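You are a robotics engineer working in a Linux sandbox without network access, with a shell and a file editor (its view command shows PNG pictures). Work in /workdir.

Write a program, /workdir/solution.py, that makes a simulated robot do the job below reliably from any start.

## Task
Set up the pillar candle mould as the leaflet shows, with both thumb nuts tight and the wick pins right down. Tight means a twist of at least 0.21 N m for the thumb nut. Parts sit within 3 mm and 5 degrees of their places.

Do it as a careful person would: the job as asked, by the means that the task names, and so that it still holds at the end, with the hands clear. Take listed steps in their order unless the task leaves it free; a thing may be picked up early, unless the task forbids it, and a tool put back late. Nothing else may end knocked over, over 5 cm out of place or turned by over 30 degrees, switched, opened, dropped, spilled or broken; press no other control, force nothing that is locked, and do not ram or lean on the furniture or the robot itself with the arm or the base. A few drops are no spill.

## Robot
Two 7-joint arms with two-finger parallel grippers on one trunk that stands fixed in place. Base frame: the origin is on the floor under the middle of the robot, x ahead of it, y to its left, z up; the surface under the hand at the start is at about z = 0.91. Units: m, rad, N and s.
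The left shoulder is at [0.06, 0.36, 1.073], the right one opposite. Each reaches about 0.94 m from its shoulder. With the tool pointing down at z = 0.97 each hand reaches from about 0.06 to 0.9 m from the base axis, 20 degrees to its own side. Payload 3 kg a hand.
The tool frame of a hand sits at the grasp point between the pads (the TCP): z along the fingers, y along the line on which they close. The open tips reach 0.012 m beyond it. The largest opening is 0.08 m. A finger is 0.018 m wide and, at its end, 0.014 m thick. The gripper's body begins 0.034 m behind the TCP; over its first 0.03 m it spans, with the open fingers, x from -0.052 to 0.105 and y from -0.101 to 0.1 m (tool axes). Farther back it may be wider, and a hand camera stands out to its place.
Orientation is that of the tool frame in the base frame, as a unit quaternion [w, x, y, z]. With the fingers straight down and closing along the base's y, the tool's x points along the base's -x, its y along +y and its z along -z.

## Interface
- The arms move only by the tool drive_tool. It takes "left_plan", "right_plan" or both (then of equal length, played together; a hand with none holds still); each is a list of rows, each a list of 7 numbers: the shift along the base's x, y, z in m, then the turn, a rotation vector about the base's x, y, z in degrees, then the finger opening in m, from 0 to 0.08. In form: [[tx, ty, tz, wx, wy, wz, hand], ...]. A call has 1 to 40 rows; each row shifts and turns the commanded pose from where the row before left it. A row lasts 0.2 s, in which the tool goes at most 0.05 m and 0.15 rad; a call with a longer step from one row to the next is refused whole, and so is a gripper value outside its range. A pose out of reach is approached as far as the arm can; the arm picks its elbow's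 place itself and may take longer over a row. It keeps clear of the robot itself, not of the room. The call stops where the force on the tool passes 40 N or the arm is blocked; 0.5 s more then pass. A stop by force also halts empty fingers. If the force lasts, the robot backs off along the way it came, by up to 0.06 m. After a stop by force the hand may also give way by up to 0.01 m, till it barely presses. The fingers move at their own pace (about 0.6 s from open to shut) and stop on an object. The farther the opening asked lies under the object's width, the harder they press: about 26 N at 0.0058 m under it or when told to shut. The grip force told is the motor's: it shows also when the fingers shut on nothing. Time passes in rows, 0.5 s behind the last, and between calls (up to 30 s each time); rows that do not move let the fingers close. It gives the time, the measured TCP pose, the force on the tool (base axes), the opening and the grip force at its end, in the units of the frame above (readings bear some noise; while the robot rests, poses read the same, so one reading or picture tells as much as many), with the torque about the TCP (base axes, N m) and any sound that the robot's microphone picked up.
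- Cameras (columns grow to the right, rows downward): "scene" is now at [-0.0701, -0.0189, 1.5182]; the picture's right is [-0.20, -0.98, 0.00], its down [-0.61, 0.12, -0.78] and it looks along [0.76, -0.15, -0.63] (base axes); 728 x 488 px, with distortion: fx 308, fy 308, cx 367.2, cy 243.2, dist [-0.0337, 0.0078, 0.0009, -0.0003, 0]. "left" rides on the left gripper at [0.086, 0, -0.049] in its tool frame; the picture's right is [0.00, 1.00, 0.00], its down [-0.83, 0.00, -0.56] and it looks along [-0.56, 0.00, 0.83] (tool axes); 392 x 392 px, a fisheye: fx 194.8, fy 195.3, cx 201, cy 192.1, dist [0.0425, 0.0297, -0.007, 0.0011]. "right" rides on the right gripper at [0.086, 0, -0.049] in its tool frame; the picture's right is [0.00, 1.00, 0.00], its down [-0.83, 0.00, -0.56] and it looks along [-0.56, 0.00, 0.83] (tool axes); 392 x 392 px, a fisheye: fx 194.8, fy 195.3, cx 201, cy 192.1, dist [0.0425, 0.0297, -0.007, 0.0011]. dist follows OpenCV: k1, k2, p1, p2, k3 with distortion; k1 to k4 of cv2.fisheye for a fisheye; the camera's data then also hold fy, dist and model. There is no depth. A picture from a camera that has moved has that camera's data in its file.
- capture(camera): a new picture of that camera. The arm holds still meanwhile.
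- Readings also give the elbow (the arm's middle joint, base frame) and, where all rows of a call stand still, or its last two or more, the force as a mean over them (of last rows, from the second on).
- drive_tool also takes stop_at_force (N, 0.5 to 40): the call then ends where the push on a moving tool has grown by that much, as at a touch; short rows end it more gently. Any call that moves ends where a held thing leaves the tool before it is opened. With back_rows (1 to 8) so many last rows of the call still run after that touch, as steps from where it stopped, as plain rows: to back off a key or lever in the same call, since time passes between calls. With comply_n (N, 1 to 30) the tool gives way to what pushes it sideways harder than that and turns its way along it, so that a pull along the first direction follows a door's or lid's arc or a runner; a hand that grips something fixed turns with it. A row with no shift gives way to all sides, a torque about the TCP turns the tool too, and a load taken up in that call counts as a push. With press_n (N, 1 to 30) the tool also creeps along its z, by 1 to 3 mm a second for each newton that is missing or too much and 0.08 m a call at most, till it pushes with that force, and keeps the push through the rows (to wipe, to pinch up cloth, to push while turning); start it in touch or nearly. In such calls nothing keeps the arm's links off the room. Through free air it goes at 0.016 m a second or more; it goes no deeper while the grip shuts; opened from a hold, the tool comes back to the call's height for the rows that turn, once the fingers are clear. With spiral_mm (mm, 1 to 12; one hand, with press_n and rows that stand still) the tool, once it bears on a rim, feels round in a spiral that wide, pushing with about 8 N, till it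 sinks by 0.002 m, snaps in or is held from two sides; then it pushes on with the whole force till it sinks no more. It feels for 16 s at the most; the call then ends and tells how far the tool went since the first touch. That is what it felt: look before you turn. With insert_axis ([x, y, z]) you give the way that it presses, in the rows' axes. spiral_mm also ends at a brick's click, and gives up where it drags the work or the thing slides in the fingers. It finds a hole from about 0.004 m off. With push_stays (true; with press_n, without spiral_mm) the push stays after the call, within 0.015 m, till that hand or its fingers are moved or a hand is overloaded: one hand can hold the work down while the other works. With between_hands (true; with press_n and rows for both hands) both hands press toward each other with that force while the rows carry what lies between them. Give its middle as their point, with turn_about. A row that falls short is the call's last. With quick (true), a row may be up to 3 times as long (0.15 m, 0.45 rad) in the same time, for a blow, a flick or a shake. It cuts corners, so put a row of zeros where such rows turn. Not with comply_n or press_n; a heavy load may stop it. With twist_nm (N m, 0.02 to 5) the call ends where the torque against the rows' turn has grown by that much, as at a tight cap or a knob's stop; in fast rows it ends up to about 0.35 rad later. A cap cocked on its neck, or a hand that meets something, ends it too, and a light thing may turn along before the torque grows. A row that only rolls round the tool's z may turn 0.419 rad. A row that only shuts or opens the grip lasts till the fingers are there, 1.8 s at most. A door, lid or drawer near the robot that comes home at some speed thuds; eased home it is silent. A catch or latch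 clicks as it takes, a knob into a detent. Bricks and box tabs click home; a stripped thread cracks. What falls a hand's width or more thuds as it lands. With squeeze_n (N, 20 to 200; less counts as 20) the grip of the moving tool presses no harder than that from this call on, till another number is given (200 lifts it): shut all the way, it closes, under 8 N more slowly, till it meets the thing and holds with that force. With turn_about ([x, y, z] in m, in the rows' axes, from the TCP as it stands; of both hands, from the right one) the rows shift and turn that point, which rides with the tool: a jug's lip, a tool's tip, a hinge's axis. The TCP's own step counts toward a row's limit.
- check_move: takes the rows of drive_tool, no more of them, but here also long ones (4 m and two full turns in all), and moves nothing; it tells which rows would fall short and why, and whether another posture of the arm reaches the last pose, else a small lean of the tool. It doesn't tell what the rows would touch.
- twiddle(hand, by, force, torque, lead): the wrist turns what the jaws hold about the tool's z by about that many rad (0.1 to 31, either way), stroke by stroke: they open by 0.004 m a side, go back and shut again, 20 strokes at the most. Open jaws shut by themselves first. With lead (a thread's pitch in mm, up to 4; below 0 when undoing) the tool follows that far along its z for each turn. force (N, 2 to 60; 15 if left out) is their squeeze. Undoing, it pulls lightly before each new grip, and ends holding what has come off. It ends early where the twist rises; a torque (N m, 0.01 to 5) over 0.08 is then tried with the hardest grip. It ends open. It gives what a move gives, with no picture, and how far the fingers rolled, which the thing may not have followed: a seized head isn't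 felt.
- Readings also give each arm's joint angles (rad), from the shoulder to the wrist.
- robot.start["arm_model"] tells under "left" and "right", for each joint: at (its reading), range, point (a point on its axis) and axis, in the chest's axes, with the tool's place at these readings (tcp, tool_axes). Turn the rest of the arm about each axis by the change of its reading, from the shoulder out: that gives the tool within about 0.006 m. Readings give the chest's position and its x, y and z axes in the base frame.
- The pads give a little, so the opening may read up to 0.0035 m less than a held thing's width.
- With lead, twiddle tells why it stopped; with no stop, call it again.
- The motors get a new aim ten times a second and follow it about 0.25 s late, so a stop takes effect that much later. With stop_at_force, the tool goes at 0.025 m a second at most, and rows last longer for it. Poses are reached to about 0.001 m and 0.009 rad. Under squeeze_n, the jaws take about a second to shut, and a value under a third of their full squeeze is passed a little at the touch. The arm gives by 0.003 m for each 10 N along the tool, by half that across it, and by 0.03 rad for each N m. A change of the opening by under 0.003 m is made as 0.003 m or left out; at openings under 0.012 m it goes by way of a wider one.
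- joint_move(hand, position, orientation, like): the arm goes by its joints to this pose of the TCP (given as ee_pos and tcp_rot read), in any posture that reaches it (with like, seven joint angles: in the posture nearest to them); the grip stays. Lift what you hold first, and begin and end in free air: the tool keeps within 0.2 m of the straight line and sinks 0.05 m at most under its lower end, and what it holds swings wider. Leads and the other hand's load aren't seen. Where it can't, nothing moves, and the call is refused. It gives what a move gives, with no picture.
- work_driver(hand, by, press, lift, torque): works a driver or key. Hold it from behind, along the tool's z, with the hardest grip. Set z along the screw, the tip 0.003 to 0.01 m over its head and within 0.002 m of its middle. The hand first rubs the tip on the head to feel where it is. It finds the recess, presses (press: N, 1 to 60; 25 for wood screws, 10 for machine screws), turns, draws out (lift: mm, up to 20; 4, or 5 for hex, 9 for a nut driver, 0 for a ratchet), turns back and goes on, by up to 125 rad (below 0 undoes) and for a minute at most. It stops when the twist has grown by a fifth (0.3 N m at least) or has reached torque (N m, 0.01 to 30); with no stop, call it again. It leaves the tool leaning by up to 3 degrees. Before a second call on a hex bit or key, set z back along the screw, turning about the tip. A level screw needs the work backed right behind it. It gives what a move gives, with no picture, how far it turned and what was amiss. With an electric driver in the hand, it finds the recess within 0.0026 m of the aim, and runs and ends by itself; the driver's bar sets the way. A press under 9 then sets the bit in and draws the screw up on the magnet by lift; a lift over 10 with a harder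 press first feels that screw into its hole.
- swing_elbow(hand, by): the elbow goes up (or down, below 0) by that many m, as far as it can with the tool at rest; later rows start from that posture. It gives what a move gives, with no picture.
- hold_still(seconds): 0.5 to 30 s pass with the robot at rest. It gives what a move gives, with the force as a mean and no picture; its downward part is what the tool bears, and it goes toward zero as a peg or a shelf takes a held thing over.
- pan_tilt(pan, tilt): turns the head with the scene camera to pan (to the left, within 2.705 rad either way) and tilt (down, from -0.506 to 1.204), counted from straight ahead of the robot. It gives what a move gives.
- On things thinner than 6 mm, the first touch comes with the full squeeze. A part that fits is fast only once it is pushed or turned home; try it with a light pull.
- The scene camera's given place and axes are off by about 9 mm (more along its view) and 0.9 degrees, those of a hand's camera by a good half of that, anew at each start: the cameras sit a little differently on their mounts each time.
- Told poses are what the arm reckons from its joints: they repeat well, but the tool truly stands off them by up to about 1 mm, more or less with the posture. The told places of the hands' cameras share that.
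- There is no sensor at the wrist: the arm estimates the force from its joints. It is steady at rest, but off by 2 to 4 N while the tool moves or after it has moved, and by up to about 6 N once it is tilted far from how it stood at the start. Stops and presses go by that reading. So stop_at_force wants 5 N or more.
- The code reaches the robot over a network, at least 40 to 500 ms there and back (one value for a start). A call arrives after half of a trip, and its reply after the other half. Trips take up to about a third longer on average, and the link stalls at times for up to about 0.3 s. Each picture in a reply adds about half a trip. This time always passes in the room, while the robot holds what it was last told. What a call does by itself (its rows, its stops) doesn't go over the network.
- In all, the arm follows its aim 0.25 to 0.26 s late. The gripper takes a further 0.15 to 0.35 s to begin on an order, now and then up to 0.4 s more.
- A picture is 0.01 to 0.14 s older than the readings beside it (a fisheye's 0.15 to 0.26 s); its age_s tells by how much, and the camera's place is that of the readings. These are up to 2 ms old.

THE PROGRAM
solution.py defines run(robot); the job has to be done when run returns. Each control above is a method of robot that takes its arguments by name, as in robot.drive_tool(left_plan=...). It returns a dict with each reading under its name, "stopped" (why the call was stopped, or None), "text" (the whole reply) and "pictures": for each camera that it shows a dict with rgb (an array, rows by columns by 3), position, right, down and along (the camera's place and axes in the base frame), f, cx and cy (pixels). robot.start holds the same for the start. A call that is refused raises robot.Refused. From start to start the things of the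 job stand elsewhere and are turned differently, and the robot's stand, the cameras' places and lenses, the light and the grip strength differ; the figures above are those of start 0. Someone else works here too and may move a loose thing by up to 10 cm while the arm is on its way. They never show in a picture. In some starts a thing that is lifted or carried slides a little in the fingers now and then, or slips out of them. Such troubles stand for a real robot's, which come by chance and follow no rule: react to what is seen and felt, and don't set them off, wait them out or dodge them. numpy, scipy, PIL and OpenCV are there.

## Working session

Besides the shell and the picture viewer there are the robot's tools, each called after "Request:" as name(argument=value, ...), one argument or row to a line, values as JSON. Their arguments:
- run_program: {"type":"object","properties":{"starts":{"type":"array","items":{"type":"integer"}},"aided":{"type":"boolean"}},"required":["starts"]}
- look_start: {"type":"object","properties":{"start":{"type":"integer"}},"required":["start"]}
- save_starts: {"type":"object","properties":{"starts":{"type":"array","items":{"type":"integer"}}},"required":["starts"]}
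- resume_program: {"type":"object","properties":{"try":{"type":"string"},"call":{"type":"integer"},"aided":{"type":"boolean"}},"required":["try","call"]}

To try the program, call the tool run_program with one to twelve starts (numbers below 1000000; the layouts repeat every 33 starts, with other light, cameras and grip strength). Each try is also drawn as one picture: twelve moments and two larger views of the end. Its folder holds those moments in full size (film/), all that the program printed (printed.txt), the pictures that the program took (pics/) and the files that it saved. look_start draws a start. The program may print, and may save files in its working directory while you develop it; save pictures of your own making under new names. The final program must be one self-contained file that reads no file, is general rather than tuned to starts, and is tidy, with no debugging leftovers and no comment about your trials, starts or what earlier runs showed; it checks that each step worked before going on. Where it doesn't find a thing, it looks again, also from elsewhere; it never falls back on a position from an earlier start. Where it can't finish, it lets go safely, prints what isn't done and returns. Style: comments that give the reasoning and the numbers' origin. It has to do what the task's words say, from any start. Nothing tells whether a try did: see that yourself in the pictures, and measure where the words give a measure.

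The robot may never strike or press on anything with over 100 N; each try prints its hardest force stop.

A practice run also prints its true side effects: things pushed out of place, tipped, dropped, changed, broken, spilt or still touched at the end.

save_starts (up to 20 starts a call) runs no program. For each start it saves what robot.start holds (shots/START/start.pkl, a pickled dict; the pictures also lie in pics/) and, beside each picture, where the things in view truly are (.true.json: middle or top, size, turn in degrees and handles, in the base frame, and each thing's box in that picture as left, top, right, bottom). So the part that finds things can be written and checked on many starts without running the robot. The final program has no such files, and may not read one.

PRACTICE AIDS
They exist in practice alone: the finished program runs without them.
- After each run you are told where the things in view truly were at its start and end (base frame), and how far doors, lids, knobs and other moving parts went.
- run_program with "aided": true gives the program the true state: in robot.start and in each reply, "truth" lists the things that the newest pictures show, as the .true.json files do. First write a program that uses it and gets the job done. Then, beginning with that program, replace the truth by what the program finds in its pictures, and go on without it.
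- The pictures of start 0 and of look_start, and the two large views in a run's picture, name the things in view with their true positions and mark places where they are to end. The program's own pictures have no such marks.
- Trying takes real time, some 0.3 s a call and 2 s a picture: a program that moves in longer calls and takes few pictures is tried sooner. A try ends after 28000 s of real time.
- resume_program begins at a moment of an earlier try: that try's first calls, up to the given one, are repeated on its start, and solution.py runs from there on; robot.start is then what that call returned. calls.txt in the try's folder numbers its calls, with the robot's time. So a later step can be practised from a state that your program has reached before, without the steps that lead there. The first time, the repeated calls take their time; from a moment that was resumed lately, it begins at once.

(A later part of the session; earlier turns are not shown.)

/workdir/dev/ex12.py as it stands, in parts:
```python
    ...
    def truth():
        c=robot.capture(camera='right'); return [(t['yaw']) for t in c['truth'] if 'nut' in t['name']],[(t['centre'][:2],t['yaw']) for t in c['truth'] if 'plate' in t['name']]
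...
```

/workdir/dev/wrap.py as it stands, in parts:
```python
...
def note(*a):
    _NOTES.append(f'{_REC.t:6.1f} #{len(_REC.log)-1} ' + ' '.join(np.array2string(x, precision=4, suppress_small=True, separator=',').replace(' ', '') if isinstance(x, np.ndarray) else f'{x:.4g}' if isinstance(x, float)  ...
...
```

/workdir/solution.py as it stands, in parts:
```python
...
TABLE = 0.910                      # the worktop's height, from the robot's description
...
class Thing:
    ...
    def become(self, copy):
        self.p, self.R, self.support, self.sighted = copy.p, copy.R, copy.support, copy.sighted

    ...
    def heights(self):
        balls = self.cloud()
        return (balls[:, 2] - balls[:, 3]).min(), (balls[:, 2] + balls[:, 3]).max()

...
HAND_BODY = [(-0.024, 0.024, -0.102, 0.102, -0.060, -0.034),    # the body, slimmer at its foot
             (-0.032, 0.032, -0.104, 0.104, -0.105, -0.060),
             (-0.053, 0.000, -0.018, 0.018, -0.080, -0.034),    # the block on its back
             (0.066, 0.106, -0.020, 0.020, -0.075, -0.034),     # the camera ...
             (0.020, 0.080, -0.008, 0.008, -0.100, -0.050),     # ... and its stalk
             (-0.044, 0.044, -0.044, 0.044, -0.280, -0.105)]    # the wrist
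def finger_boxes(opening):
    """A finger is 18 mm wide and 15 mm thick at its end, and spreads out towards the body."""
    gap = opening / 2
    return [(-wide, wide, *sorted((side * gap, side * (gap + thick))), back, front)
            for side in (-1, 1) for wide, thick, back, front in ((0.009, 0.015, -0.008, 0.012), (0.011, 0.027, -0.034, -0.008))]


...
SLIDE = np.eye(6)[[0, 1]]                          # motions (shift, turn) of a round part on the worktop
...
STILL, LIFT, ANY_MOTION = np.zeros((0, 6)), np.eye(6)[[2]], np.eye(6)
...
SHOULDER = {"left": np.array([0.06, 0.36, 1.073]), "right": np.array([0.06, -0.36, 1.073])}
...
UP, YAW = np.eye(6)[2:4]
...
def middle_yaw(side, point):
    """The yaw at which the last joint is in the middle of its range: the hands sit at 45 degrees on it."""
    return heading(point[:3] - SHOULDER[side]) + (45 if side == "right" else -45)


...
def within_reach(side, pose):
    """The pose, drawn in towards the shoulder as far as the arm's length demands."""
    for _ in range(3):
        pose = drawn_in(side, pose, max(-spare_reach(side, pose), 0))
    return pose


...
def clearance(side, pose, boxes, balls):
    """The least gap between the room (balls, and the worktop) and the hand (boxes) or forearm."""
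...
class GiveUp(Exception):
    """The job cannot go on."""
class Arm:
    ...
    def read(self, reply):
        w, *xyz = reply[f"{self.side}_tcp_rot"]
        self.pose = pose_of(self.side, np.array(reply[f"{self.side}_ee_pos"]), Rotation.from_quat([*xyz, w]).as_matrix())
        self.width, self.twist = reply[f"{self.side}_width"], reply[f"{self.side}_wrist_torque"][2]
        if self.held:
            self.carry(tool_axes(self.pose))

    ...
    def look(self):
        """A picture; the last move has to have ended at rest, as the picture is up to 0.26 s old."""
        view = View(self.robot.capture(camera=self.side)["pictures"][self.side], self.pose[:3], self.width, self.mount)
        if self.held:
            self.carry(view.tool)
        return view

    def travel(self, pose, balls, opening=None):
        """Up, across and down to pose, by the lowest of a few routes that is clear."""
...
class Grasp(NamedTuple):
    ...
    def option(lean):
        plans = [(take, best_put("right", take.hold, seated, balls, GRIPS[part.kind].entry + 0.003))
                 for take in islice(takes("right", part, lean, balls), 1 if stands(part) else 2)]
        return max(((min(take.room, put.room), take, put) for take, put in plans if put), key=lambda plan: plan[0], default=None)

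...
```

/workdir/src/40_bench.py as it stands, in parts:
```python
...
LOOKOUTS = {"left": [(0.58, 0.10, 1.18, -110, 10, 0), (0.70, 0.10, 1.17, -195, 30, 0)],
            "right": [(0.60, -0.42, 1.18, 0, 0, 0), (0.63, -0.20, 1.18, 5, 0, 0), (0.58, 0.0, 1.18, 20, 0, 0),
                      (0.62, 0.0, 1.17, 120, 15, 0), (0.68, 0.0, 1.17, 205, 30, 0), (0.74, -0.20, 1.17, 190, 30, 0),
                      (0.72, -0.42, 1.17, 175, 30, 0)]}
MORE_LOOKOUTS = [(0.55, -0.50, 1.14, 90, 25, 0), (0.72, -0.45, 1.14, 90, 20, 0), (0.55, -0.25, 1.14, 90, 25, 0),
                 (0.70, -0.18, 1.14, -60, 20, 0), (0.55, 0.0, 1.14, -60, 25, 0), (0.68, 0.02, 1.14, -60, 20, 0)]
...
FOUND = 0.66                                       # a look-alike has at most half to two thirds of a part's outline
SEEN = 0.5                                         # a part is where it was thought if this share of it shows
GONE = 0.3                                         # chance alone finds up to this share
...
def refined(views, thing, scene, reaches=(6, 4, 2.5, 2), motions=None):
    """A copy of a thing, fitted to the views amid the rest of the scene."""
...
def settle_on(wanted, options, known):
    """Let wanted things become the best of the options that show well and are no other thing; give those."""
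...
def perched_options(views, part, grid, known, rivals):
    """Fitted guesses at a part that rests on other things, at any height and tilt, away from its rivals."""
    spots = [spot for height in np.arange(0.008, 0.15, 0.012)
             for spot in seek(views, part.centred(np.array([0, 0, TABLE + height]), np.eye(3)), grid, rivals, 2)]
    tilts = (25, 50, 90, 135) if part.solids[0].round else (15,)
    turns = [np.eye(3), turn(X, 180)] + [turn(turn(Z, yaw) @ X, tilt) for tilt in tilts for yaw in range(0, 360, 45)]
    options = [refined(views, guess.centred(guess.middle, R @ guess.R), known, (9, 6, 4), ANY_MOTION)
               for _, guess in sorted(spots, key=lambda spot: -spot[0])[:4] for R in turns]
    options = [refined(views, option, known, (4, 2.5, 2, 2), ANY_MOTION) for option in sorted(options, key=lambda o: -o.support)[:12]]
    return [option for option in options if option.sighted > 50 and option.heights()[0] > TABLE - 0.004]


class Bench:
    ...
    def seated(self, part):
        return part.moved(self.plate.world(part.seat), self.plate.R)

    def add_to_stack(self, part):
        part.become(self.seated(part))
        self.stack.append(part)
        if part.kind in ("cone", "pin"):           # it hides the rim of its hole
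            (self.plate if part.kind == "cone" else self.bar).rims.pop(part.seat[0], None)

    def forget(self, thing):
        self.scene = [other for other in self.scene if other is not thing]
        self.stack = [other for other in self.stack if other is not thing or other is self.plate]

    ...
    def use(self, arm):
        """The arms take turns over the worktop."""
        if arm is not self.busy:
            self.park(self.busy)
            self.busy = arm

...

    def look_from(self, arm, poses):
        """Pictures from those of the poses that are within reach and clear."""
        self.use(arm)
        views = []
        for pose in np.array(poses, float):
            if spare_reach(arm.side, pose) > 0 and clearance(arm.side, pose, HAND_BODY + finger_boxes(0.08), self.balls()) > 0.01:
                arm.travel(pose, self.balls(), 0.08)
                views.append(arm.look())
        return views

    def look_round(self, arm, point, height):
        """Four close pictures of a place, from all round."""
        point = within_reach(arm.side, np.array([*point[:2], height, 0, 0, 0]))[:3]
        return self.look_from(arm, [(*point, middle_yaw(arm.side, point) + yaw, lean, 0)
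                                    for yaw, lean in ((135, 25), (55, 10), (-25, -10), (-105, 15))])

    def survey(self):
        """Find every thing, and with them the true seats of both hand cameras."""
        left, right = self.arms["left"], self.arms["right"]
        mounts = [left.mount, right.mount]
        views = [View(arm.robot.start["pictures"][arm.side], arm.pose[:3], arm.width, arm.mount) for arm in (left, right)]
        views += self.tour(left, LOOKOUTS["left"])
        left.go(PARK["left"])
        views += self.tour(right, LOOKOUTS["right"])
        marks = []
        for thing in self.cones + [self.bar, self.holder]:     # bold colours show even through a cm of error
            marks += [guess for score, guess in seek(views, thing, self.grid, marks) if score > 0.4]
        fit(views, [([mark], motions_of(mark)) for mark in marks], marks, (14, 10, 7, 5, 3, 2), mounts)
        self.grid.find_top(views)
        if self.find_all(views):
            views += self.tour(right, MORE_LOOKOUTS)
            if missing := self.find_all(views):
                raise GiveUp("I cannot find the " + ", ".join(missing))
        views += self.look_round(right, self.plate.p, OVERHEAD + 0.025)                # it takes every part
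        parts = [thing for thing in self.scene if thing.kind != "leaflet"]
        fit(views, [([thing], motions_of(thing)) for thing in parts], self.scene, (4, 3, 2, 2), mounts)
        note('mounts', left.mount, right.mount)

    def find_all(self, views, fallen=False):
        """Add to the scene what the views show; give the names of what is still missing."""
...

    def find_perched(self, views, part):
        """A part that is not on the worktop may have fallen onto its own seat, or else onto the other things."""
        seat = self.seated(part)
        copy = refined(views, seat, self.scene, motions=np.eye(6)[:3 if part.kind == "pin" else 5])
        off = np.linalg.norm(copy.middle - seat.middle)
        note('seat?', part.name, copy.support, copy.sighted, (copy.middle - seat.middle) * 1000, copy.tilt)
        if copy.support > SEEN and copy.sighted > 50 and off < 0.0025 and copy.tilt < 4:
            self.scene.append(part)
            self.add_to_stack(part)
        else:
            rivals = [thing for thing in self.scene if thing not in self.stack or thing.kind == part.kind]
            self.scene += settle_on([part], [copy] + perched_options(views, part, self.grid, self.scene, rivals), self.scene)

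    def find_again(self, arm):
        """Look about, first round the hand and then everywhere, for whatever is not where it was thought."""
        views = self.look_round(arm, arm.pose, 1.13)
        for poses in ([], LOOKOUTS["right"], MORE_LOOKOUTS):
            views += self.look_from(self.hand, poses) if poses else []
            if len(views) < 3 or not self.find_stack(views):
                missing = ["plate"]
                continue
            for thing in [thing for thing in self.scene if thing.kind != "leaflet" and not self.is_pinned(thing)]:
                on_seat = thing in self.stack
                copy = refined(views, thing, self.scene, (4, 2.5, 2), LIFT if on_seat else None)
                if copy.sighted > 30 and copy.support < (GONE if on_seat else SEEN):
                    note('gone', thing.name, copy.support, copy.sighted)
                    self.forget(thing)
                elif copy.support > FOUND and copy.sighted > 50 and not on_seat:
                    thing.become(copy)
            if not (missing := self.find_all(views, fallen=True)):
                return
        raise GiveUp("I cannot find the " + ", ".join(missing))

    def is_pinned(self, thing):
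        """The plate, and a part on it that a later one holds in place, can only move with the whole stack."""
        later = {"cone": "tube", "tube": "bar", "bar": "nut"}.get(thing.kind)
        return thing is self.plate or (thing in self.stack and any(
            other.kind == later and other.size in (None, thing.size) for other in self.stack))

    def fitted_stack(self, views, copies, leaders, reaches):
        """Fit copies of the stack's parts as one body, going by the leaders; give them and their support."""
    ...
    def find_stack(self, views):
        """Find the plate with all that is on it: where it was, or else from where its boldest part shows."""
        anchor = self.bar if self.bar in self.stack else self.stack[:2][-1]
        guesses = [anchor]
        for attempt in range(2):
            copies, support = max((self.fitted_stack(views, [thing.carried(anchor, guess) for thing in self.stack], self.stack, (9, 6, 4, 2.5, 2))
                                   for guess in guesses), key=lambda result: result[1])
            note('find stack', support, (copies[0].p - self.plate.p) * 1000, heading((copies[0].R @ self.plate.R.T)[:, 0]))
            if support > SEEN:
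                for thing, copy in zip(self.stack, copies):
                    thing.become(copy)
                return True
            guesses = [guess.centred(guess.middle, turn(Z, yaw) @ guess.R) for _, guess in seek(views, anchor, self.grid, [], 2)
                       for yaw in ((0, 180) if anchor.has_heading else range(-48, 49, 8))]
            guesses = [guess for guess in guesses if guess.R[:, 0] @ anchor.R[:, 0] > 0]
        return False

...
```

```bash
cd /workdir && export OMP_NUM_THREADS=1; python3 - <<'E'
def sub(f,a,b):
    t=open(f).read(); assert t.count(a)==1,(f,a,t.count(a)); open(f,'w').write(t.replace(a,b))
f='src/40_bench.py'
t=open(f).read()
a=t.index('    def look_from('); b=t.index('    def survey(')
t=t[:a]+'''    def look_from(self, arm, poses):
        """Pictures from the poses, raised as far as the things demand and drawn in as far as the arm does."""
        self.use(arm)
        views, balls = [], self.balls()
        for wish in np.array(poses, float):
            for pose in (within_reach(arm.side, wish + rise * UP) for rise in (0, 0.03, 0.06, 0.1, 0.14)):
                if clearance(arm.side, pose, HAND_BODY + finger_boxes(0.08), balls) > 0.015:
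                    arm.travel(pose, balls, 0.08)
                    views.append(arm.look())
                    break
        return views

    def look_round(self, arm, point, height):
        """Four pictures of a place, from all round."""
        point = np.append(point[:2], height)
        return self.look_from(arm, [(*point, middle_yaw(arm.side, point) + yaw, lean, 0)
                                    for yaw, lean in ((135, 20), (55, 10), (-25, -10), (-115, 15))])

'''+t[b:]
a=t.index('    def find_perched('); b=t.index('    def is_pinned(')
t=t[:a]+'''    def find_perched(self, views, part):
        """A part that is not on the worktop may have fallen onto its own seat, or else onto the other things."""
        seat = self.seated(part)
        on_seat = refined(views, seat, self.scene, (3, 2, 2), SLIDE)
        rivals = [thing for thing in self.scene if thing not in self.stack or thing.kind == part.kind]
        options = perched_options(views, part, self.grid, self.scene, rivals) + [refined(views, seat, self.scene, motions=ANY_MOTION)]
        self.scene += settle_on([part], [option for option in options if option.sighted > 50], self.scene)
        # A fit that is free to tilt always does a little better than the truth.
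        enough = max(SEEN, part.support - 0.15) if part in self.scene else SEEN
        note('seat?', part.name, on_seat.support, on_seat.sighted, (on_seat.p - seat.p) * 1000, enough)
        if on_seat.support > enough and on_seat.sighted > 50 and np.linalg.norm(on_seat.p - seat.p) < 0.002:
            self.scene += [part] * (part not in self.scene)
            self.add_to_stack(part)

    def find_again(self, arm):
        """Look about, first round the hand and then everywhere, for whatever is not where it was thought."""
        views, missing = [], ["plate"]
        for poses in (None, LOOKOUTS["right"], MORE_LOOKOUTS):
            views += self.look_from(self.hand, poses) if poses else self.look_round(arm, arm.pose, 1.13)
            if not self.find_stack(views):
                continue
            self.review(views)
            unknown = [part for part in self.order if part not in self.scene]
            missing = self.find_all(views, fallen=True)
            for part in unknown:   # how a part lies shows only from close by
                if part in self.scene:
                    side = "right" if np.linalg.norm(part.middle - SHOULDER["right"]) < 0.85 else "left"
                    close = self.look_round(self.arms[side], part.middle, part.heights()[1] + 0.04)
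                    self.forget(part)
                    missing = self.find_all(close, fallen=True)
                    views += close
            if not missing:
                return
        raise GiveUp("I cannot find the " + ", ".join(missing))

    def review(self, views):
        """Forget the things that the views should show but do not, and correct the places of the loose ones."""
        for thing in [thing for thing in self.scene if thing.kind != "leaflet" and not self.is_pinned(thing)]:
            on_seat = thing in self.stack
            copy = refined(views, thing, self.scene, (4, 2.5, 2), LIFT if on_seat else None)
            if copy.sighted > 30 and copy.support < (GONE if on_seat else SEEN):
                note('gone', thing.name, copy.support, copy.sighted)
                self.forget(thing)
            elif copy.support > FOUND and copy.sighted > 50 and not on_seat:
                thing.become(copy)

'''+t[b:]
open(f,'w').write(t)
sub(f,'''    return [option for option in options if option.sighted > 50 and option.heights()[0] > TABLE - 0.004]''','''    return [option for option in options if option.heights()[0] > TABLE - 0.004]''')
sub(f,'''            if support > SEEN:
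                for thing, copy in zip(self.stack, copies):
                    thing.become(copy)
                return True
''','''            if support > SEEN:
                for thing, copy in zip(self.stack, copies):
                    thing.become(copy)
                return True
            if not attempt and sum(copy.sighted for copy in copies) < 30:              # it is out of sight
                return True
''')
E
cat src/*.py dev/wrap.py > solution.py; python3 dev/e5.py 023_start24,41,0,0 2>&1 | cut -c1-200
```

```text
023_start24 I cannot find the narrow cone 45s 17 stack 0
   find stack 0.88 [0.0519,0.1297,0.] -0.07
   identify narrow cone 0.00/0t0 0.00/0t0 0.00/0t0 0.00/0t90
   identify narrow cone 1.00/142t23* 1.00/138t26 1.00/143t27 1.00/111t150
   seat? narrow cone 0.94 93.00 [-0.2418,0.4267,0.] 0.85
   identify narrow cone 0.00/0t0 0.00/0t0 0.00/0t0 0.00/0t90
   identify narrow cone 
   seat? narrow cone 1.00 31.00 [-0.831,0.3235,0.] 0.50
   find stack 0.88 [-0.0292,0.1288,0.] -0.03
   identify narrow cone 0.00/0t0 0.00/0t0 0.00/0t0 0.00/0t90
   identify narrow cone 0.99/286t28* 0.99/273t30 0.99/301t24 0.99/281t29
   seat? narrow cone 0.96 230.00 [-0.3163,0.3521,0.] 0.84
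   identify narrow cone 0.00/0t0 0.00/0t0 0.00/0t0 0.00/0t90
   identify narrow cone 
   seat? narrow cone 0.00 0.00 [0.,0.,0.] 0.50
   find stack 0.88 [-0.0002,-0.0006,0.] 0.00
   identify narrow cone 0.00/0t0 0.00/0t0 0.00/0t0 0.00/0t90
   identify narrow cone 0.99/286t28* 0.99/273t30 0.99/301t24 0.99/281t29
   seat? narrow cone 0.96 230.00 [-0.3158,0.3536,0.] 0.84
   identify narrow cone 0.00/0t0 0.00/0t0 0.00/0t0 0.00/0t90
   identify narrow cone 
   seat? narrow cone 0.00 0.00 [0.,0.,0.] 0.50
   => plate [ 0.7737 -0.4795  0.91  ] 0 [-0.3 -0.5] -0.4 (0, [0.774, -0.479, 0.978])
   => narrow cone [ 0.7764 -0.4156  0.922 ] 0 [ 0.4 -0.6] 0 (0, [0.776, -0.415, 0.934])
```

Request:
run_program(
  starts=[40,59,41,53,65,38,36,33,54,60],
  aided=true,
)

```text
start 40: the program ran to its end; ended at 1098 s after 667 calls; force stops 0; side effects: none; picture: runs/026_start40/film.png
truly, at the start (base frame, m): mould plate middle [0.634, -0.15, 0.978], turned 84.0 degrees; red silicone cone middle [0.766, -0.094, 0.922], turned -138.0 degrees; narrow mould tube middle [0.776, 0.006, 0.95], turned 143.0 degrees; yellow silicone cone middle [0.932, 0.071, 0.922], turned -50.0 degrees; medium mould tube middle [0.669, 0.048, 0.95], turned 70.0 degrees; blue silicone cone middle [0.567, 0.048, 0.922], turned -9.0 degrees; wide mould tube middle [0.703, 0.141, 0.95], turned -176.0 degrees; clamp bar middle [0.514, -0.202, 0.916], turned -90.0 degrees; wick pin middle [0.775, -0.296, 0.977], turned -23.0 degrees; wick pin middle [0.755, -0.342, 0.977], turned -23.0 degrees; wick pin middle [0.738, -0.38, 0.977], turned -23.0 degrees; thumb nut middle [0.603, -0.317, 0.917], turned 141.0 degrees; thumb nut middle [0.654, -0.513, 0.917], turned 147.0 degrees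; pin holder middle [0.756, -0.34, 0.932], turned -113.0 degrees
truly, at the end (base frame, m): mould plate middle [0.635, -0.15, 0.978], turned 83.0 degrees; red silicone cone middle [0.628, -0.213, 0.934], turned 175.0 degrees; narrow mould tube middle [0.628, -0.213, 0.976], turned 1.0 degrees; yellow silicone cone middle [0.636, -0.15, 0.934], turned 0.0 degrees; medium mould tube middle [0.636, -0.15, 0.976], turned 35.0 degrees; blue silicone cone middle [0.643, -0.086, 0.934], turned -82.0 degrees; wide mould tube middle [0.644, -0.086, 0.976], turned 13.0 degrees; clamp bar middle [0.636, -0.149, 1.022], turned -96.0 degrees; wick pin middle [0.643, -0.085, 0.987], turned -97.0 degrees; wick pin middle [0.636, -0.149, 0.987], turned 83.0 degrees; wick pin middle [0.629, -0.213, 0.987], turned 97.0 degrees; thumb nut middle [0.623, -0.255, 1.035], turned -125.0 degrees; thumb nut middle [0.647, -0.044, 1.035], turned -175.0 degrees
truly, parts that move: sink unit cupboard door turns from 0 (shut) to 94 (open) degrees: 0 at the start, 0 to 0 on the way, 0 at the end
Trying again: the medium cone slipped out of the fingers.
Trying again: the medium cone slipped out of the fingers.
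The nuts hold 0.50 and 0.40 N m.
The mould is set up.

start 59: the program ran to its end; ended at 342 s after 168 calls; force stops 1, the hardest at 40 N; side effects: none; picture: runs/026_start59/film.png
truly, at the start (base frame, m): mould plate middle [0.725, -0.241, 0.978], turned -91.0 degrees; red silicone cone middle [0.822, -0.221, 0.922], turned -17.0 degrees; narrow mould tube middle [0.928, 0.038, 0.95], turned -67.0 degrees; yellow silicone cone middle [0.63, 0.004, 0.922], turned 8.0 degrees; medium mould tube middle [0.629, 0.111, 0.95], turned -151.0 degrees; blue silicone cone middle [0.726, -0.046, 0.922], turned -149.0 degrees; wide mould tube middle [0.761, 0.085, 0.95], turned -51.0 degrees; clamp bar middle [0.574, -0.226, 0.916], turned -81.0 degrees; wick pin middle [0.77, -0.453, 0.977], turned -22.0 degrees; wick pin middle [0.752, -0.499, 0.977], turned -22.0 degrees; wick pin middle [0.736, -0.539, 0.977], turned -22.0 degrees; thumb nut middle [0.611, -0.433, 0.917], turned 52.0 degrees; thumb nut middle [0.666, -0.496, 0.917], turned 42.0 degrees; pin holder middle [0.753, -0.498, 0.932], turned -112.0 degrees
truly, at the end (base frame, m): mould plate middle [0.725, -0.241, 0.978], turned -91.0 degrees; red silicone cone middle [0.726, -0.176, 0.934], turned 144.0 degrees; narrow mould tube middle [0.852, -0.005, 0.931], turned -59.0 degrees; yellow silicone cone middle [0.725, -0.24, 0.934], turned -14.0 degrees; medium mould tube middle [0.629, 0.111, 0.95], turned -151.0 degrees; blue silicone cone middle [0.724, -0.304, 0.934], turned -157.0 degrees; wide mould tube middle [0.761, 0.085, 0.95], turned -51.0 degrees; clamp bar middle [0.574, -0.226, 0.916], turned -81.0 degrees; wick pin middle [0.77, -0.453, 0.977],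 turned -22.0 degrees; wick pin middle [0.752, -0.499, 0.977], turned -22.0 degrees; wick pin middle [0.736, -0.539, 0.977], turned -22.0 degrees; thumb nut middle [0.611, -0.433, 0.917], turned 52.0 degrees; thumb nut middle [0.666, -0.496, 0.917], turned 42.0 degrees
Trying again: the narrow tube slipped out of the fingers.
Trying again: the hand did not get where it was sent.
Stopping: neither hand can get at the narrow tube.
Not done: narrow tube, medium tube, wide tube, bar, nut, nut, pin, pin, pin, tightening the nuts

start 41: the program ran to its end; ended at 1073 s after 773 calls; force stops 1, the hardest at 40 N; side effects: none; picture: runs/026_start41/film.png
truly, at the start (base frame, m): mould plate middle [0.699, -0.174, 0.978], turned 136.0 degrees; red silicone cone middle [0.633, 0.086, 0.922], turned -154.0 degrees; narrow mould tube middle [0.74, 0.0, 0.95], turned 98.0 degrees; yellow silicone cone middle [0.744, 0.115, 0.922], turned 45.0 degrees; medium mould tube middle [0.946, 0.124, 0.95], turned 165.0 degrees; blue silicone cone middle [0.657, -0.01, 0.922], turned -5.0 degrees; wide mould tube middle [0.543, 0.088, 0.95], turned 33.0 degrees; clamp bar middle [0.535, -0.155, 0.916], turned -85.0 degrees; wick pin middle [0.755, -0.36, 0.977], turned -32.0 degrees; wick pin middle [0.729, -0.402, 0.977], turned -31.0 degrees; wick pin middle [0.707, -0.439, 0.977], turned -31.0 degrees; thumb nut middle [0.6, -0.353, 0.917], turned 22.0 degrees; thumb nut middle [0.531, -0.432, 0.917], turned -96.0 degrees; pin holder middle [0.73, -0.401, 0.932], turned -121.0 degrees
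truly, at the end (base frame, m): mould plate middle [0.7, -0.179, 0.978], turned 134.0 degrees; red silicone cone middle [0.744, -0.225, 0.934], turned -97.0 degrees; narrow mould tube middle [0.744, -0.226, 0.976], turned 53.0 degrees; yellow silicone cone middle [0.7, -0.18, 0.934], turned -11.0 degrees; medium mould tube middle [0.7, -0.18, 0.976], turned -131.0 degrees; blue silicone cone middle [0.655, -0.133, 0.934], turned -152.0 degrees; wide mould tube middle [0.655, -0.133, 0.976], turned -62.0 degrees; clamp bar middle [0.7, -0.18, 1.022], turned -46.0 degrees; wick pin middle [0.655, -0.134, 0.987], turned 134.0 degrees; wick pin middle [0.7, -0.18, 0.987], turned 134.0 degrees; wick pin middle [0.745, -0.225, 0.987], turned 134.0 degrees; thumb nut middle [0.774, -0.255, 1.035], turned -67.0 degrees; thumb nut middle [0.626, -0.103, 1.035], turned 171.0 degrees
truly, parts that move: sink unit cupboard door turns from 0 (shut) to 94 (open) degrees: 0 at the start, 0 to 0 on the way, 0 at the end
The nuts hold 0.47 and 0.37 N m.
The mould is set up.

start 53: the program ran to its end; ended at 1378 s after 929 calls; force stops 0; side effects: none; picture: runs/026_start53/film.png
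truly, at the start (base frame, m): mould plate middle [0.685, -0.175, 0.978], turned -87.0 degrees; red silicone cone middle [0.73, -0.362, 0.922], turned -86.0 degrees; narrow mould tube middle [0.783, -0.213, 0.95], turned 127.0 degrees; yellow silicone cone middle [0.863, 0.039, 0.922], turned 69.0 degrees; medium mould tube middle [0.528, 0.064, 0.95], turned -4.0 degrees; blue silicone cone middle [0.521, -0.033, 0.922], turned -54.0 degrees; wide mould tube middle [0.672, 0.046, 0.95], turned 47.0 degrees; clamp bar middle [0.553, -0.216, 0.916], turned 103.0 degrees; wick pin middle [0.781, -0.444, 0.977], turned -27.0 degrees; wick pin middle [0.758, -0.488, 0.977], turned -27.0 degrees; wick pin middle [0.739, -0.526, 0.977], turned -27.0 degrees; thumb nut middle [0.636, -0.482, 0.917], turned 27.0 degrees; thumb nut middle [0.61, -0.417, 0.917], turned 58.0 degrees; pin holder middle [0.759, -0.486, 0.932], turned -117.0 degrees
truly, at the end (base frame, m): mould plate middle [0.689, -0.173, 0.978], turned -92.0 degrees; red silicone cone middle [0.691, -0.11, 0.934], turned 144.0 degrees; narrow mould tube middle [0.691, -0.109, 0.976], turned -84.0 degrees; yellow silicone cone middle [0.689, -0.174, 0.934], turned 109.0 degrees; medium mould tube middle [0.689, -0.174, 0.976], turned -34.0 degrees; blue silicone cone middle [0.688, -0.237, 0.934], turned -58.0 degrees; wide mould tube middle [0.688, -0.237, 0.976], turned 10.0 degrees; clamp bar middle [0.689, -0.173, 1.022], turned 88.0 degrees; wick pin middle [0.69, -0.173, 0.988], turned -92.0 degrees; wick pin middle [0.691, -0.109, 0.987], turned -91.0 degrees; wick pin middle [0.688, -0.237, 0.988], turned 88.0 degrees; thumb nut middle [0.686, -0.279, 1.036], turned 176.0 degrees; thumb nut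 middle [0.692, -0.067, 1.035], turned -176.0 degrees
truly, parts that move: sink unit cupboard door turns from 0 (shut) to 94 (open) degrees: 0 at the start, 0 to 0 on the way, 0 at the end
Trying again: a nut does not show on its stud.
Trying again: the plate is not where it was.
Trying again: the plate is not where it was.
Trying again: the plate is not where it was.
Trying again: the plate is not where it was.
Trying again: the plate is not where it was.
Trying again: the plate is not where it was.
The nuts hold 0.50 and 0.59 N m.
The mould is set up.

start 65: the program ran to its end; ended at 2370 s after 1094 calls; force stops 0; side effects: none; picture: runs/026_start65/film.png
truly, at the start (base frame, m): mould plate middle [0.675, -0.231, 0.978], turned -82.0 degrees; red silicone cone middle [0.786, -0.205, 0.922], turned 145.0 degrees; narrow mould tube middle [0.668, 0.086, 0.95], turned -159.0 degrees; yellow silicone cone middle [0.864, 0.077, 0.922], turned 42.0 degrees; medium mould tube middle [0.768, 0.082, 0.95], turned -25.0 degrees; blue silicone cone middle [0.598, -0.034, 0.922], turned 27.0 degrees; wide mould tube middle [0.774, -0.018, 0.95], turned 160.0 degrees; clamp bar middle [0.545, -0.265, 0.916], turned 76.0 degrees; wick pin middle [0.741, -0.419, 0.977], turned -23.0 degrees; wick pin middle [0.722, -0.464, 0.977], turned -23.0 degrees; wick pin middle [0.706, -0.503, 0.977], turned -23.0 degrees; thumb nut middle [0.534, -0.448, 0.917], turned 25.0 degrees; thumb nut middle [0.595, -0.588, 0.917], turned -110.0 degrees; pin holder middle [0.723, -0.463, 0.932], turned -113.0 degrees
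truly, at the end (base frame, m): mould plate middle [0.673, -0.232, 0.978], turned -81.0 degrees; red silicone cone middle [0.663, -0.168, 0.934], turned -37.0 degrees; narrow mould tube middle [0.663, -0.168, 0.976], turned 35.0 degrees; yellow silicone cone middle [0.673, -0.232, 0.934], turned -36.0 degrees; medium mould tube middle [0.674, -0.232, 0.976], turned -10.0 degrees; blue silicone cone middle [0.683, -0.295, 0.934], turned 34.0 degrees; wide mould tube middle [0.683, -0.295, 0.976], turned 34.0 degrees; clamp bar middle [0.673, -0.232, 1.022], turned 98.0 degrees; wick pin middle [0.664, -0.169, 0.987], turned 99.0 degrees; wick pin middle [0.674, -0.232, 0.987], turned 98.0 degrees; wick pin middle [0.683, -0.295, 0.987], turned 98.0 degrees; thumb nut middle [0.689, -0.337, 1.035], turned 37.0 degrees; thumb nut middle [0.657, -0.127, 1.035], turned -99.0 degrees
truly, parts that move: sink unit cupboard door turns from 0 (shut) to 94 (open) degrees: 0 at the start, 0 to 0 on the way, 0 at the end
Trying again: the medium cone is not where it was.
Trying again: the medium cone is not where it was.
Trying again: the medium cone is not where it was.
Trying again: the medium cone is not where it was.
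Trying again: the medium cone is not where it was.
Trying again: the medium cone is not where it was.
Trying again: the medium cone is not where it was.
Trying again: the medium cone is not where it was.
Trying again: the medium cone is not where it was.
Trying again: the medium cone is not where it was.
Trying again: the medium cone is not where it was.
Trying again: the medium cone is not where it was.
Trying again: the medium cone is not where it was.
Trying again: the medium cone is not where it was.
Trying again: the medium cone is not where it was.
Trying again: the medium cone is not where it was.
The nuts hold 0.35 and 0.28 N m.
Trying again: the pin does not sit on its seat.
The mould is set up.

start 38: the program ran to its end; ended at 1011 s after 684 calls; force stops 0; side effects: none; picture: runs/026_start38/film.png
truly, at the start (base frame, m): mould plate middle [0.691, -0.153, 0.978], turned 90.0 degrees; red silicone cone middle [0.762, 0.054, 0.922], turned -12.0 degrees; narrow mould tube middle [0.598, 0.104, 0.95], turned -140.0 degrees; yellow silicone cone middle [0.841, 0.078, 0.922], turned 81.0 degrees; medium mould tube middle [0.784, -0.101, 0.95], turned 65.0 degrees; blue silicone cone middle [0.578, 0.012, 0.922], turned 64.0 degrees; wide mould tube middle [0.737, 0.129, 0.95], turned -85.0 degrees; clamp bar middle [0.531, -0.192, 0.916], turned -83.0 degrees; wick pin middle [0.701, -0.391, 0.977], turned -17.0 degrees; wick pin middle [0.687, -0.439, 0.977], turned -17.0 degrees; wick pin middle [0.674, -0.479, 0.977], turned -17.0 degrees; thumb nut middle [0.668, -0.321, 0.917], turned 32.0 degrees; thumb nut middle [0.561, -0.466, 0.917], turned -111.0 degrees; pin holder middle [0.687, -0.437, 0.932], turned -107.0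 degrees
truly, at the end (base frame, m): mould plate middle [0.69, -0.153, 0.978], turned 90.0 degrees; red silicone cone middle [0.691, -0.216, 0.934], turned -130.0 degrees; narrow mould tube middle [0.691, -0.216, 0.976], turned -168.0 degrees; yellow silicone cone middle [0.691, -0.153, 0.934], turned 75.0 degrees; medium mould tube middle [0.691, -0.153, 0.976], turned -3.0 degrees; blue silicone cone middle [0.69, -0.088, 0.934], turned 88.0 degrees; wide mould tube middle [0.689, -0.088, 0.976], turned 15.0 degrees; clamp bar middle [0.691, -0.152, 1.022], turned -90.0 degrees; wick pin middle [0.691, -0.152, 0.987], turned 89.0 degrees; wick pin middle [0.692, -0.216, 0.987], turned 90.0 degrees; wick pin middle [0.69, -0.088, 0.987], turned 90.0 degrees; thumb nut middle [0.69, -0.047, 1.035], turned 18.0 degrees; thumb nut middle [0.691, -0.259, 1.035], turned -174.0 degrees; pin holder middle [0.687, -0.436, 0.932], turned -107.0 degrees
truly, parts that move: sink unit cupboard door turns from 0 (shut) to 94 (open) degrees: 0 at the start, 0 to 0 on the way, 0 at the end
Trying again: the wide tube is not where it was.
The nuts hold 0.38 and 0.32 N m.
The mould is set up.

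start 36: the program ran to its end; ended at 959 s after 649 calls; force stops 0; side effects: none; picture: runs/026_start36/film.png
truly, at the start (base frame, m): mould plate middle [0.649, -0.193, 0.978], turned -91.0 degrees; red silicone cone middle [0.8, 0.037, 0.922], turned -22.0 degrees; narrow mould tube middle [0.875, -0.007, 0.95], turned 170.0 degrees; yellow silicone cone middle [0.558, 0.135, 0.922], turned 21.0 degrees; medium mould tube middle [0.654, -0.02, 0.95], turned -176.0 degrees; blue silicone cone middle [0.549, 0.0, 0.922], turned 153.0 degrees; wide mould tube middle [0.75, -0.194, 0.95], turned -152.0 degrees; clamp bar middle [0.54, -0.202, 0.916], turned 77.0 degrees; wick pin middle [0.727, -0.363, 0.977], turned 17.0 degrees; wick pin middle [0.742, -0.41, 0.977], turned 17.0 degrees; wick pin middle [0.755, -0.451, 0.977], turned 17.0 degrees; thumb nut middle [0.612, -0.399, 0.917], turned 37.0 degrees; thumb nut middle [0.595, -0.52, 0.917], turned -143.0 degrees
truly, at the end (base frame, m): mould plate middle [0.649, -0.194, 0.978], turned -91.0 degrees; red silicone cone middle [0.65, -0.129, 0.934], turned 87.0 degrees; narrow mould tube middle [0.651, -0.129, 0.976], turned 142.0 degrees; yellow silicone cone middle [0.649, -0.193, 0.934], turned -33.0 degrees; medium mould tube middle [0.649, -0.194, 0.976], turned -171.0 degrees; blue silicone cone middle [0.648, -0.257, 0.934], turned 98.0 degrees; wide mould tube middle [0.648, -0.257, 0.976], turned -128.0 degrees; clamp bar middle [0.65, -0.194, 1.022], turned 89.0 degrees; wick pin middle [0.651, -0.13, 0.987], turned 90.0 degrees; wick pin middle [0.649, -0.194, 0.987], turned 89.0 degrees; wick pin middle [0.648, -0.258, 0.987], turned 88.0 degrees; thumb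 nut middle [0.646, -0.3, 1.035], turned 34.0 degrees; thumb nut middle [0.651, -0.088, 1.035], turned -139.0 degrees
truly, parts that move: sink unit cupboard door turns from 0 (shut) to 94 (open) degrees: 0 at the start, 0 to 0 on the way, 0 at the end
Trying again: the bar is not where it was.
The nuts hold 0.37 and 0.32 N m.
The mould is set up.

start 33: the program ran to its end; ended at 915 s after 571 calls; force stops 0; side effects: none; picture: runs/026_start33/film.png
truly, at the start (base frame, m): mould plate middle [0.707, -0.177, 0.978], turned -96.0 degrees; red silicone cone middle [0.725, 0.17, 0.922], turned 115.0 degrees; narrow mould tube middle [0.634, 0.141, 0.95], turned 48.0 degrees; yellow silicone cone middle [0.754, 0.007, 0.922], turned 139.0 degrees; medium mould tube middle [0.842, 0.121, 0.95], turned 163.0 degrees; blue silicone cone middle [0.509, -0.082, 0.922], turned -25.0 degrees; wide mould tube middle [0.629, 0.037, 0.95], turned 69.0 degrees; clamp bar middle [0.499, -0.267, 0.916], turned -90.0 degrees; wick pin middle [0.715, -0.397, 0.977], turned 14.0 degrees; wick pin middle [0.727, -0.445, 0.977], turned 14.0 degrees; wick pin middle [0.737, -0.486, 0.977], turned 14.0 degrees; thumb nut middle [0.605, -0.255, 0.917], turned 113.0 degrees; thumb nut middle [0.578, -0.441, 0.917], turned 129.0 degrees; pin holder middle [0.726, -0.443, 0.932], turned -76.0 degrees
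truly, at the end (base frame, m): mould plate middle [0.708, -0.178, 0.978], turned -96.0 degrees; red silicone cone middle [0.714, -0.115, 0.934], turned -153.0 degrees; narrow mould tube middle [0.714, -0.114, 0.976], turned -152.0 degrees; yellow silicone cone middle [0.708, -0.179, 0.934], turned 71.0 degrees; medium mould tube middle [0.709, -0.179, 0.976], turned -103.0 degrees; blue silicone cone middle [0.702, -0.242, 0.934], turned -49.0 degrees; wide mould tube middle [0.702, -0.242, 0.976], turned 45.0 degrees; clamp bar middle [0.709, -0.179, 1.022], turned -96.0 degrees; wick pin middle [0.709, -0.178, 0.987], turned 101.0 degrees; wick pin middle [0.715, -0.115, 0.987], turned 84.0 degrees; wick pin middle [0.703, -0.242, 0.987], turned 85.0 degrees; thumb nut middle [0.697, -0.284, 1.035], turned 70.0 degrees; thumb nut middle [0.719, -0.073, 1.036], turned -160.0 degrees
truly, parts that move: sink unit cupboard door turns from 0 (shut) to 94 (open) degrees: 0 at the start, 0 to 0 on the way, 0 at the end
The nuts hold 0.40 and 0.33 N m.
The mould is set up.

start 54: the program ran to its end; ended at 491 s after 242 calls; force stops 0; side effects: none; picture: runs/026_start54/film.png
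truly, at the start (base frame, m): mould plate middle [0.699, -0.248, 0.978], turned -93.0 degrees; red silicone cone middle [0.741, -0.045, 0.922], turned 82.0 degrees; narrow mould tube middle [0.825, -0.023, 0.95], turned -161.0 degrees; yellow silicone cone middle [0.797, -0.357, 0.922], turned 5.0 degrees; medium mould tube middle [0.703, 0.045, 0.95], turned 80.0 degrees; blue silicone cone middle [0.806, -0.122, 0.922], turned 85.0 degrees; wide mould tube middle [0.812, 0.084, 0.95], turned -23.0 degrees; clamp bar middle [0.581, -0.206, 0.916], turned -78.0 degrees; wick pin middle [0.757, -0.456, 0.977], turned 15.0 degrees; wick pin middle [0.77, -0.504, 0.977], turned 15.0 degrees; wick pin middle [0.781, -0.545, 0.977], turned 15.0 degrees; thumb nut middle [0.675, -0.42, 0.917], turned -110.0 degrees; thumb nut middle [0.609, -0.568, 0.917], turned 176.0 degrees
truly, at the end (base frame, m): mould plate middle [0.699, -0.248, 0.978], turned -93.0 degrees; red silicone cone middle [0.702, -0.184, 0.934], turned -112.0 degrees; narrow mould tube middle [0.702, -0.185, 0.976], turned -45.0 degrees; yellow silicone cone middle [0.699, -0.248, 0.934], turned 14.0 degrees; medium mould tube middle [0.699, -0.248, 0.976], turned 5.0 degrees; blue silicone cone middle [0.696, -0.312, 0.934], turned -61.0 degrees; wide mould tube middle [0.812, 0.084, 0.95], turned -23.0 degrees; clamp bar middle [0.56, -0.211, 0.916], turned -90.0 degrees; wick pin middle [0.757, -0.456, 0.977], turned 15.0 degrees; wick pin middle [0.77, -0.504, 0.977], turned 15.0 degrees; wick pin middle [0.781, -0.545, 0.977], turned 15.0 degrees; thumb nut middle [0.675, -0.42, 0.917], turned -110.0 degrees; thumb nut middle [0.609, -0.568, 0.917], turned 176.0 degrees
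truly, parts that move: sink unit cupboard door turns from 0 (shut) to 94 (open) degrees: 0 at the start, 0 to 0 on the way, 0 at the end
Trying again: the wide tube is not where it was.
Stopping: I cannot find the wide tube.
Not done: wide tube, bar, nut, nut, pin, pin, pin, tightening the nuts

start 60: the program ran to its end; ended at 829 s after 561 calls; force stops 0; side effects: none; picture: runs/026_start60/film.png
truly, at the start (base frame, m): mould plate middle [0.678, -0.175, 0.978], turned -90.0 degrees; red silicone cone middle [0.65, 0.08, 0.922], turned -98.0 degrees; narrow mould tube middle [0.834, 0.061, 0.95], turned -125.0 degrees; yellow silicone cone middle [0.806, -0.259, 0.922], turned -101.0 degrees; medium mould tube middle [0.549, 0.092, 0.95], turned -110.0 degrees; blue silicone cone middle [0.56, 0.007, 0.922], turned 4.0 degrees; wide mould tube middle [0.76, 0.166, 0.95], turned -104.0 degrees; clamp bar middle [0.559, -0.2, 0.916], turned 64.0 degrees; wick pin middle [0.667, -0.396, 0.977], turned 31.0 degrees; wick pin middle [0.692, -0.438, 0.977], turned 31.0 degrees; wick pin middle [0.714, -0.475, 0.977], turned 31.0 degrees; thumb nut middle [0.579, -0.406, 0.917], turned -17.0 degrees; thumb nut middle [0.596, -0.493, 0.917], turned 22.0 degrees; pin holder middle [0.691, -0.437, 0.932], turned -59.0 degrees
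truly, at the end (base frame, m): mould plate middle [0.679, -0.175, 0.978], turned -91.0 degrees; red silicone cone middle [0.679, -0.111, 0.934], turned 58.0 degrees; narrow mould tube middle [0.68, -0.111, 0.976], turned -20.0 degrees; yellow silicone cone middle [0.678, -0.175, 0.934], turned -17.0 degrees; medium mould tube middle [0.678, -0.176, 0.976], turned -136.0 degrees; blue silicone cone middle [0.678, -0.24, 0.934], turned 95.0 degrees; wide mould tube middle [0.678, -0.239, 0.976], turned 85.0 degrees; clamp bar middle [0.679, -0.175, 1.022], turned 89.0 degrees; wick pin middle [0.68, -0.111, 0.987], turned 90.0 degrees; wick pin middle [0.679, -0.175, 0.987], turned 90.0 degrees; wick pin middle [0.679, -0.239, 0.987], turned 89.0 degrees; thumb nut middle [0.68, -0.069, 1.035], turned 77.0 degrees; thumb nut middle [0.677, -0.281, 1.035], turned 32.0 degrees
truly, parts that move: sink unit cupboard door turns from 0 (shut) to 94 (open) degrees: 0 at the start, 0 to 0 on the way, 0 at the end
The nuts hold 0.51 and 0.46 N m.
The mould is set up.
```

```bash
cd /workdir && cp -r src bak/src_026; sed -n '/FERRY narrow tube/,$p' runs/026_start59/notes.txt | cut -c1-170 | head -30; echo; sed -n '/sight wide tube/,$p' runs/026_start54/notes.txt | cut -c1-150 | head -16; echo; grep -n "medium cone" runs/026_start65/notes.txt | cut -c1-170 | head -12
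```

```text
 191.3 #107 FERRY narrow tube left [0.921,0.0419,0.9818,-209.3549,45.,0.] 0.01 to [0.672,0.016,0.91] 0 -106.3
 204.6 #111 sight narrow tube [1.0245,-0.4624] 1 51
 208.8 #114 sight narrow tube [-0.068,0.2086] 1 60
 216.6 #119 grip narrow tube left 0.01 [-209.3549,45.,0.] 0.0409
 216.6 #120 hold [-45.0906,-0.5528,56.3208] 1 123
 219.8 #122 stop stopped in row 6 (left hand): the held thing left the tool;  
 219.8 #122 MISHAP the narrow tube slipped out of the fingers
 242.2 #131 find stack 0.7597 [-0.3225,0.945,0.] -0.2629
 242.2 #131 identify narrow tube 0.93/247t90* 0.26/126t0 0.21/248t0 0.16/255t0
 271.8 #142 identify narrow tube 0.92/25t90* 0.87/419t90 0.73/12t0 0.40/20t90
 271.8 #142 FERRY narrow tube left [0.582,0.1481,0.9305,-222.6332,45.,0.] 0.007038 to [0.576,0.016,0.99] 180 -22.69
 278.6 #144 stop stopped in row 8 (left hand): the force on the tool passed i 
 278.6 #144 MISHAP the hand did not get where it was sent
 302.2 #154 find stack 0.8857 [-1.4189,1.7172,0.] -0.4926
 302.2 #154 gone narrow tube 0.1323 189
 302.2 #154 identify narrow tube 0.92/179t90* 0.25/182t0 0.25/89t0 0.15/164t0
 332.8 #166 identify narrow tube 0.86/418t90* 0.41/17t90 0.33/7t90 0.22/386t0
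 332.8 #166 GIVE UP neither hand can get at the narrow tube

 319.8 #176 sight wide tube [-0.8742,-2.2702] 0.7121 132
 323.8 #179 sight wide tube [0.2312,0.0477] 0.487 154
 323.8 #179 MISHAP the wide tube is not where it was
 340.4 #188 find stack 0.6228 [0.1277,-0.89,0.] 0.2634
 340.4 #188 identify wide tube 0.93/288t0* 0.28/314t90 0.13/303t90 0.09/164t90
 368.8 #200 identify wide tube 0.49/496t0 0.16/468t90 0.00/0t0 0.00/0t0
 368.8 #200 identify wide tube 0.50/494t1 0.49/495t179 0.48/496t179 0.47/496t1
 368.8 #200 seat? wide tube 0.3182 22 [2.3551,16.2539,0.] 0.5
 406.8 #216 find stack 0.7533 [-0.207,0.3709,0.] -0.09098
 406.8 #216 identify wide tube 0.66/1064t0 0.22/1050t90 0.03/473t0 0.02/602t90
 406.8 #216 identify wide tube 0.34/247t8 0.16/291t136 0.16/413t137 0.15/413t45
 406.8 #216 seat? wide tube 0.2793 290 [-4.2424,-1.3261,0.] 0.5
 445.7 #228 find stack 0.7516 [0.0937,0.0618,0.] 0.0117
 445.7 #228 identify wide tube 0.70/1236t0* 0.22/1213t90 0.05/675t0 0.03/783t90
 476.4 #240 identify wide tube 0.47/495t0 0.15/468t90 0.00/0t0 0.00/0t0
 476.4 #240 identify wide tube 0.49/495t179 0.49/495t1 0.49/495t1 0.49/493t179

2:  37.0 #19 identify medium cone 0.90/205t0* 0.22/73t0 0.13/129t0
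37: 202.8 #95 FERRY medium cone left [0.8631,0.0767,0.9316,-24.4304,-20.,0.] 0.01 to [0.528,-0.096,0.91] 0 -89.26
38: 215.8 #99 sight medium cone [0.1808,-0.3214] 0.899 99
39: 220.1 #102 sight medium cone [0.6731,-0.3872] 0.4554 112
40: 220.1 #102 MISHAP the medium cone is not where it was
42: 241.0 #111 identify medium cone 1.00/174t0* 0.46/176t180 0.21/219t90 0.19/215t90
43: 275.8 #123 identify medium cone 0.94/302t0* 0.29/294t180 0.14/286t90 0.06/329t90
44: 275.8 #123 FERRY medium cone left [0.8634,0.0764,0.9316,-24.4442,-20.,0.] 0.01 to [0.528,-0.096,0.91] 0 -89.26
45: 287.5 #126 sight medium cone [-0.3482,0.3842] 0.7778 99
46: 291.8 #129 sight medium cone [0.3262,-0.1629] 0.2946 112
47: 291.8 #129 MISHAP the medium cone is not where it was
49: 312.7 #138 identify medium cone 1.00/171t0* 0.40/173t180 0.22/218t90 0.21/217t90
```

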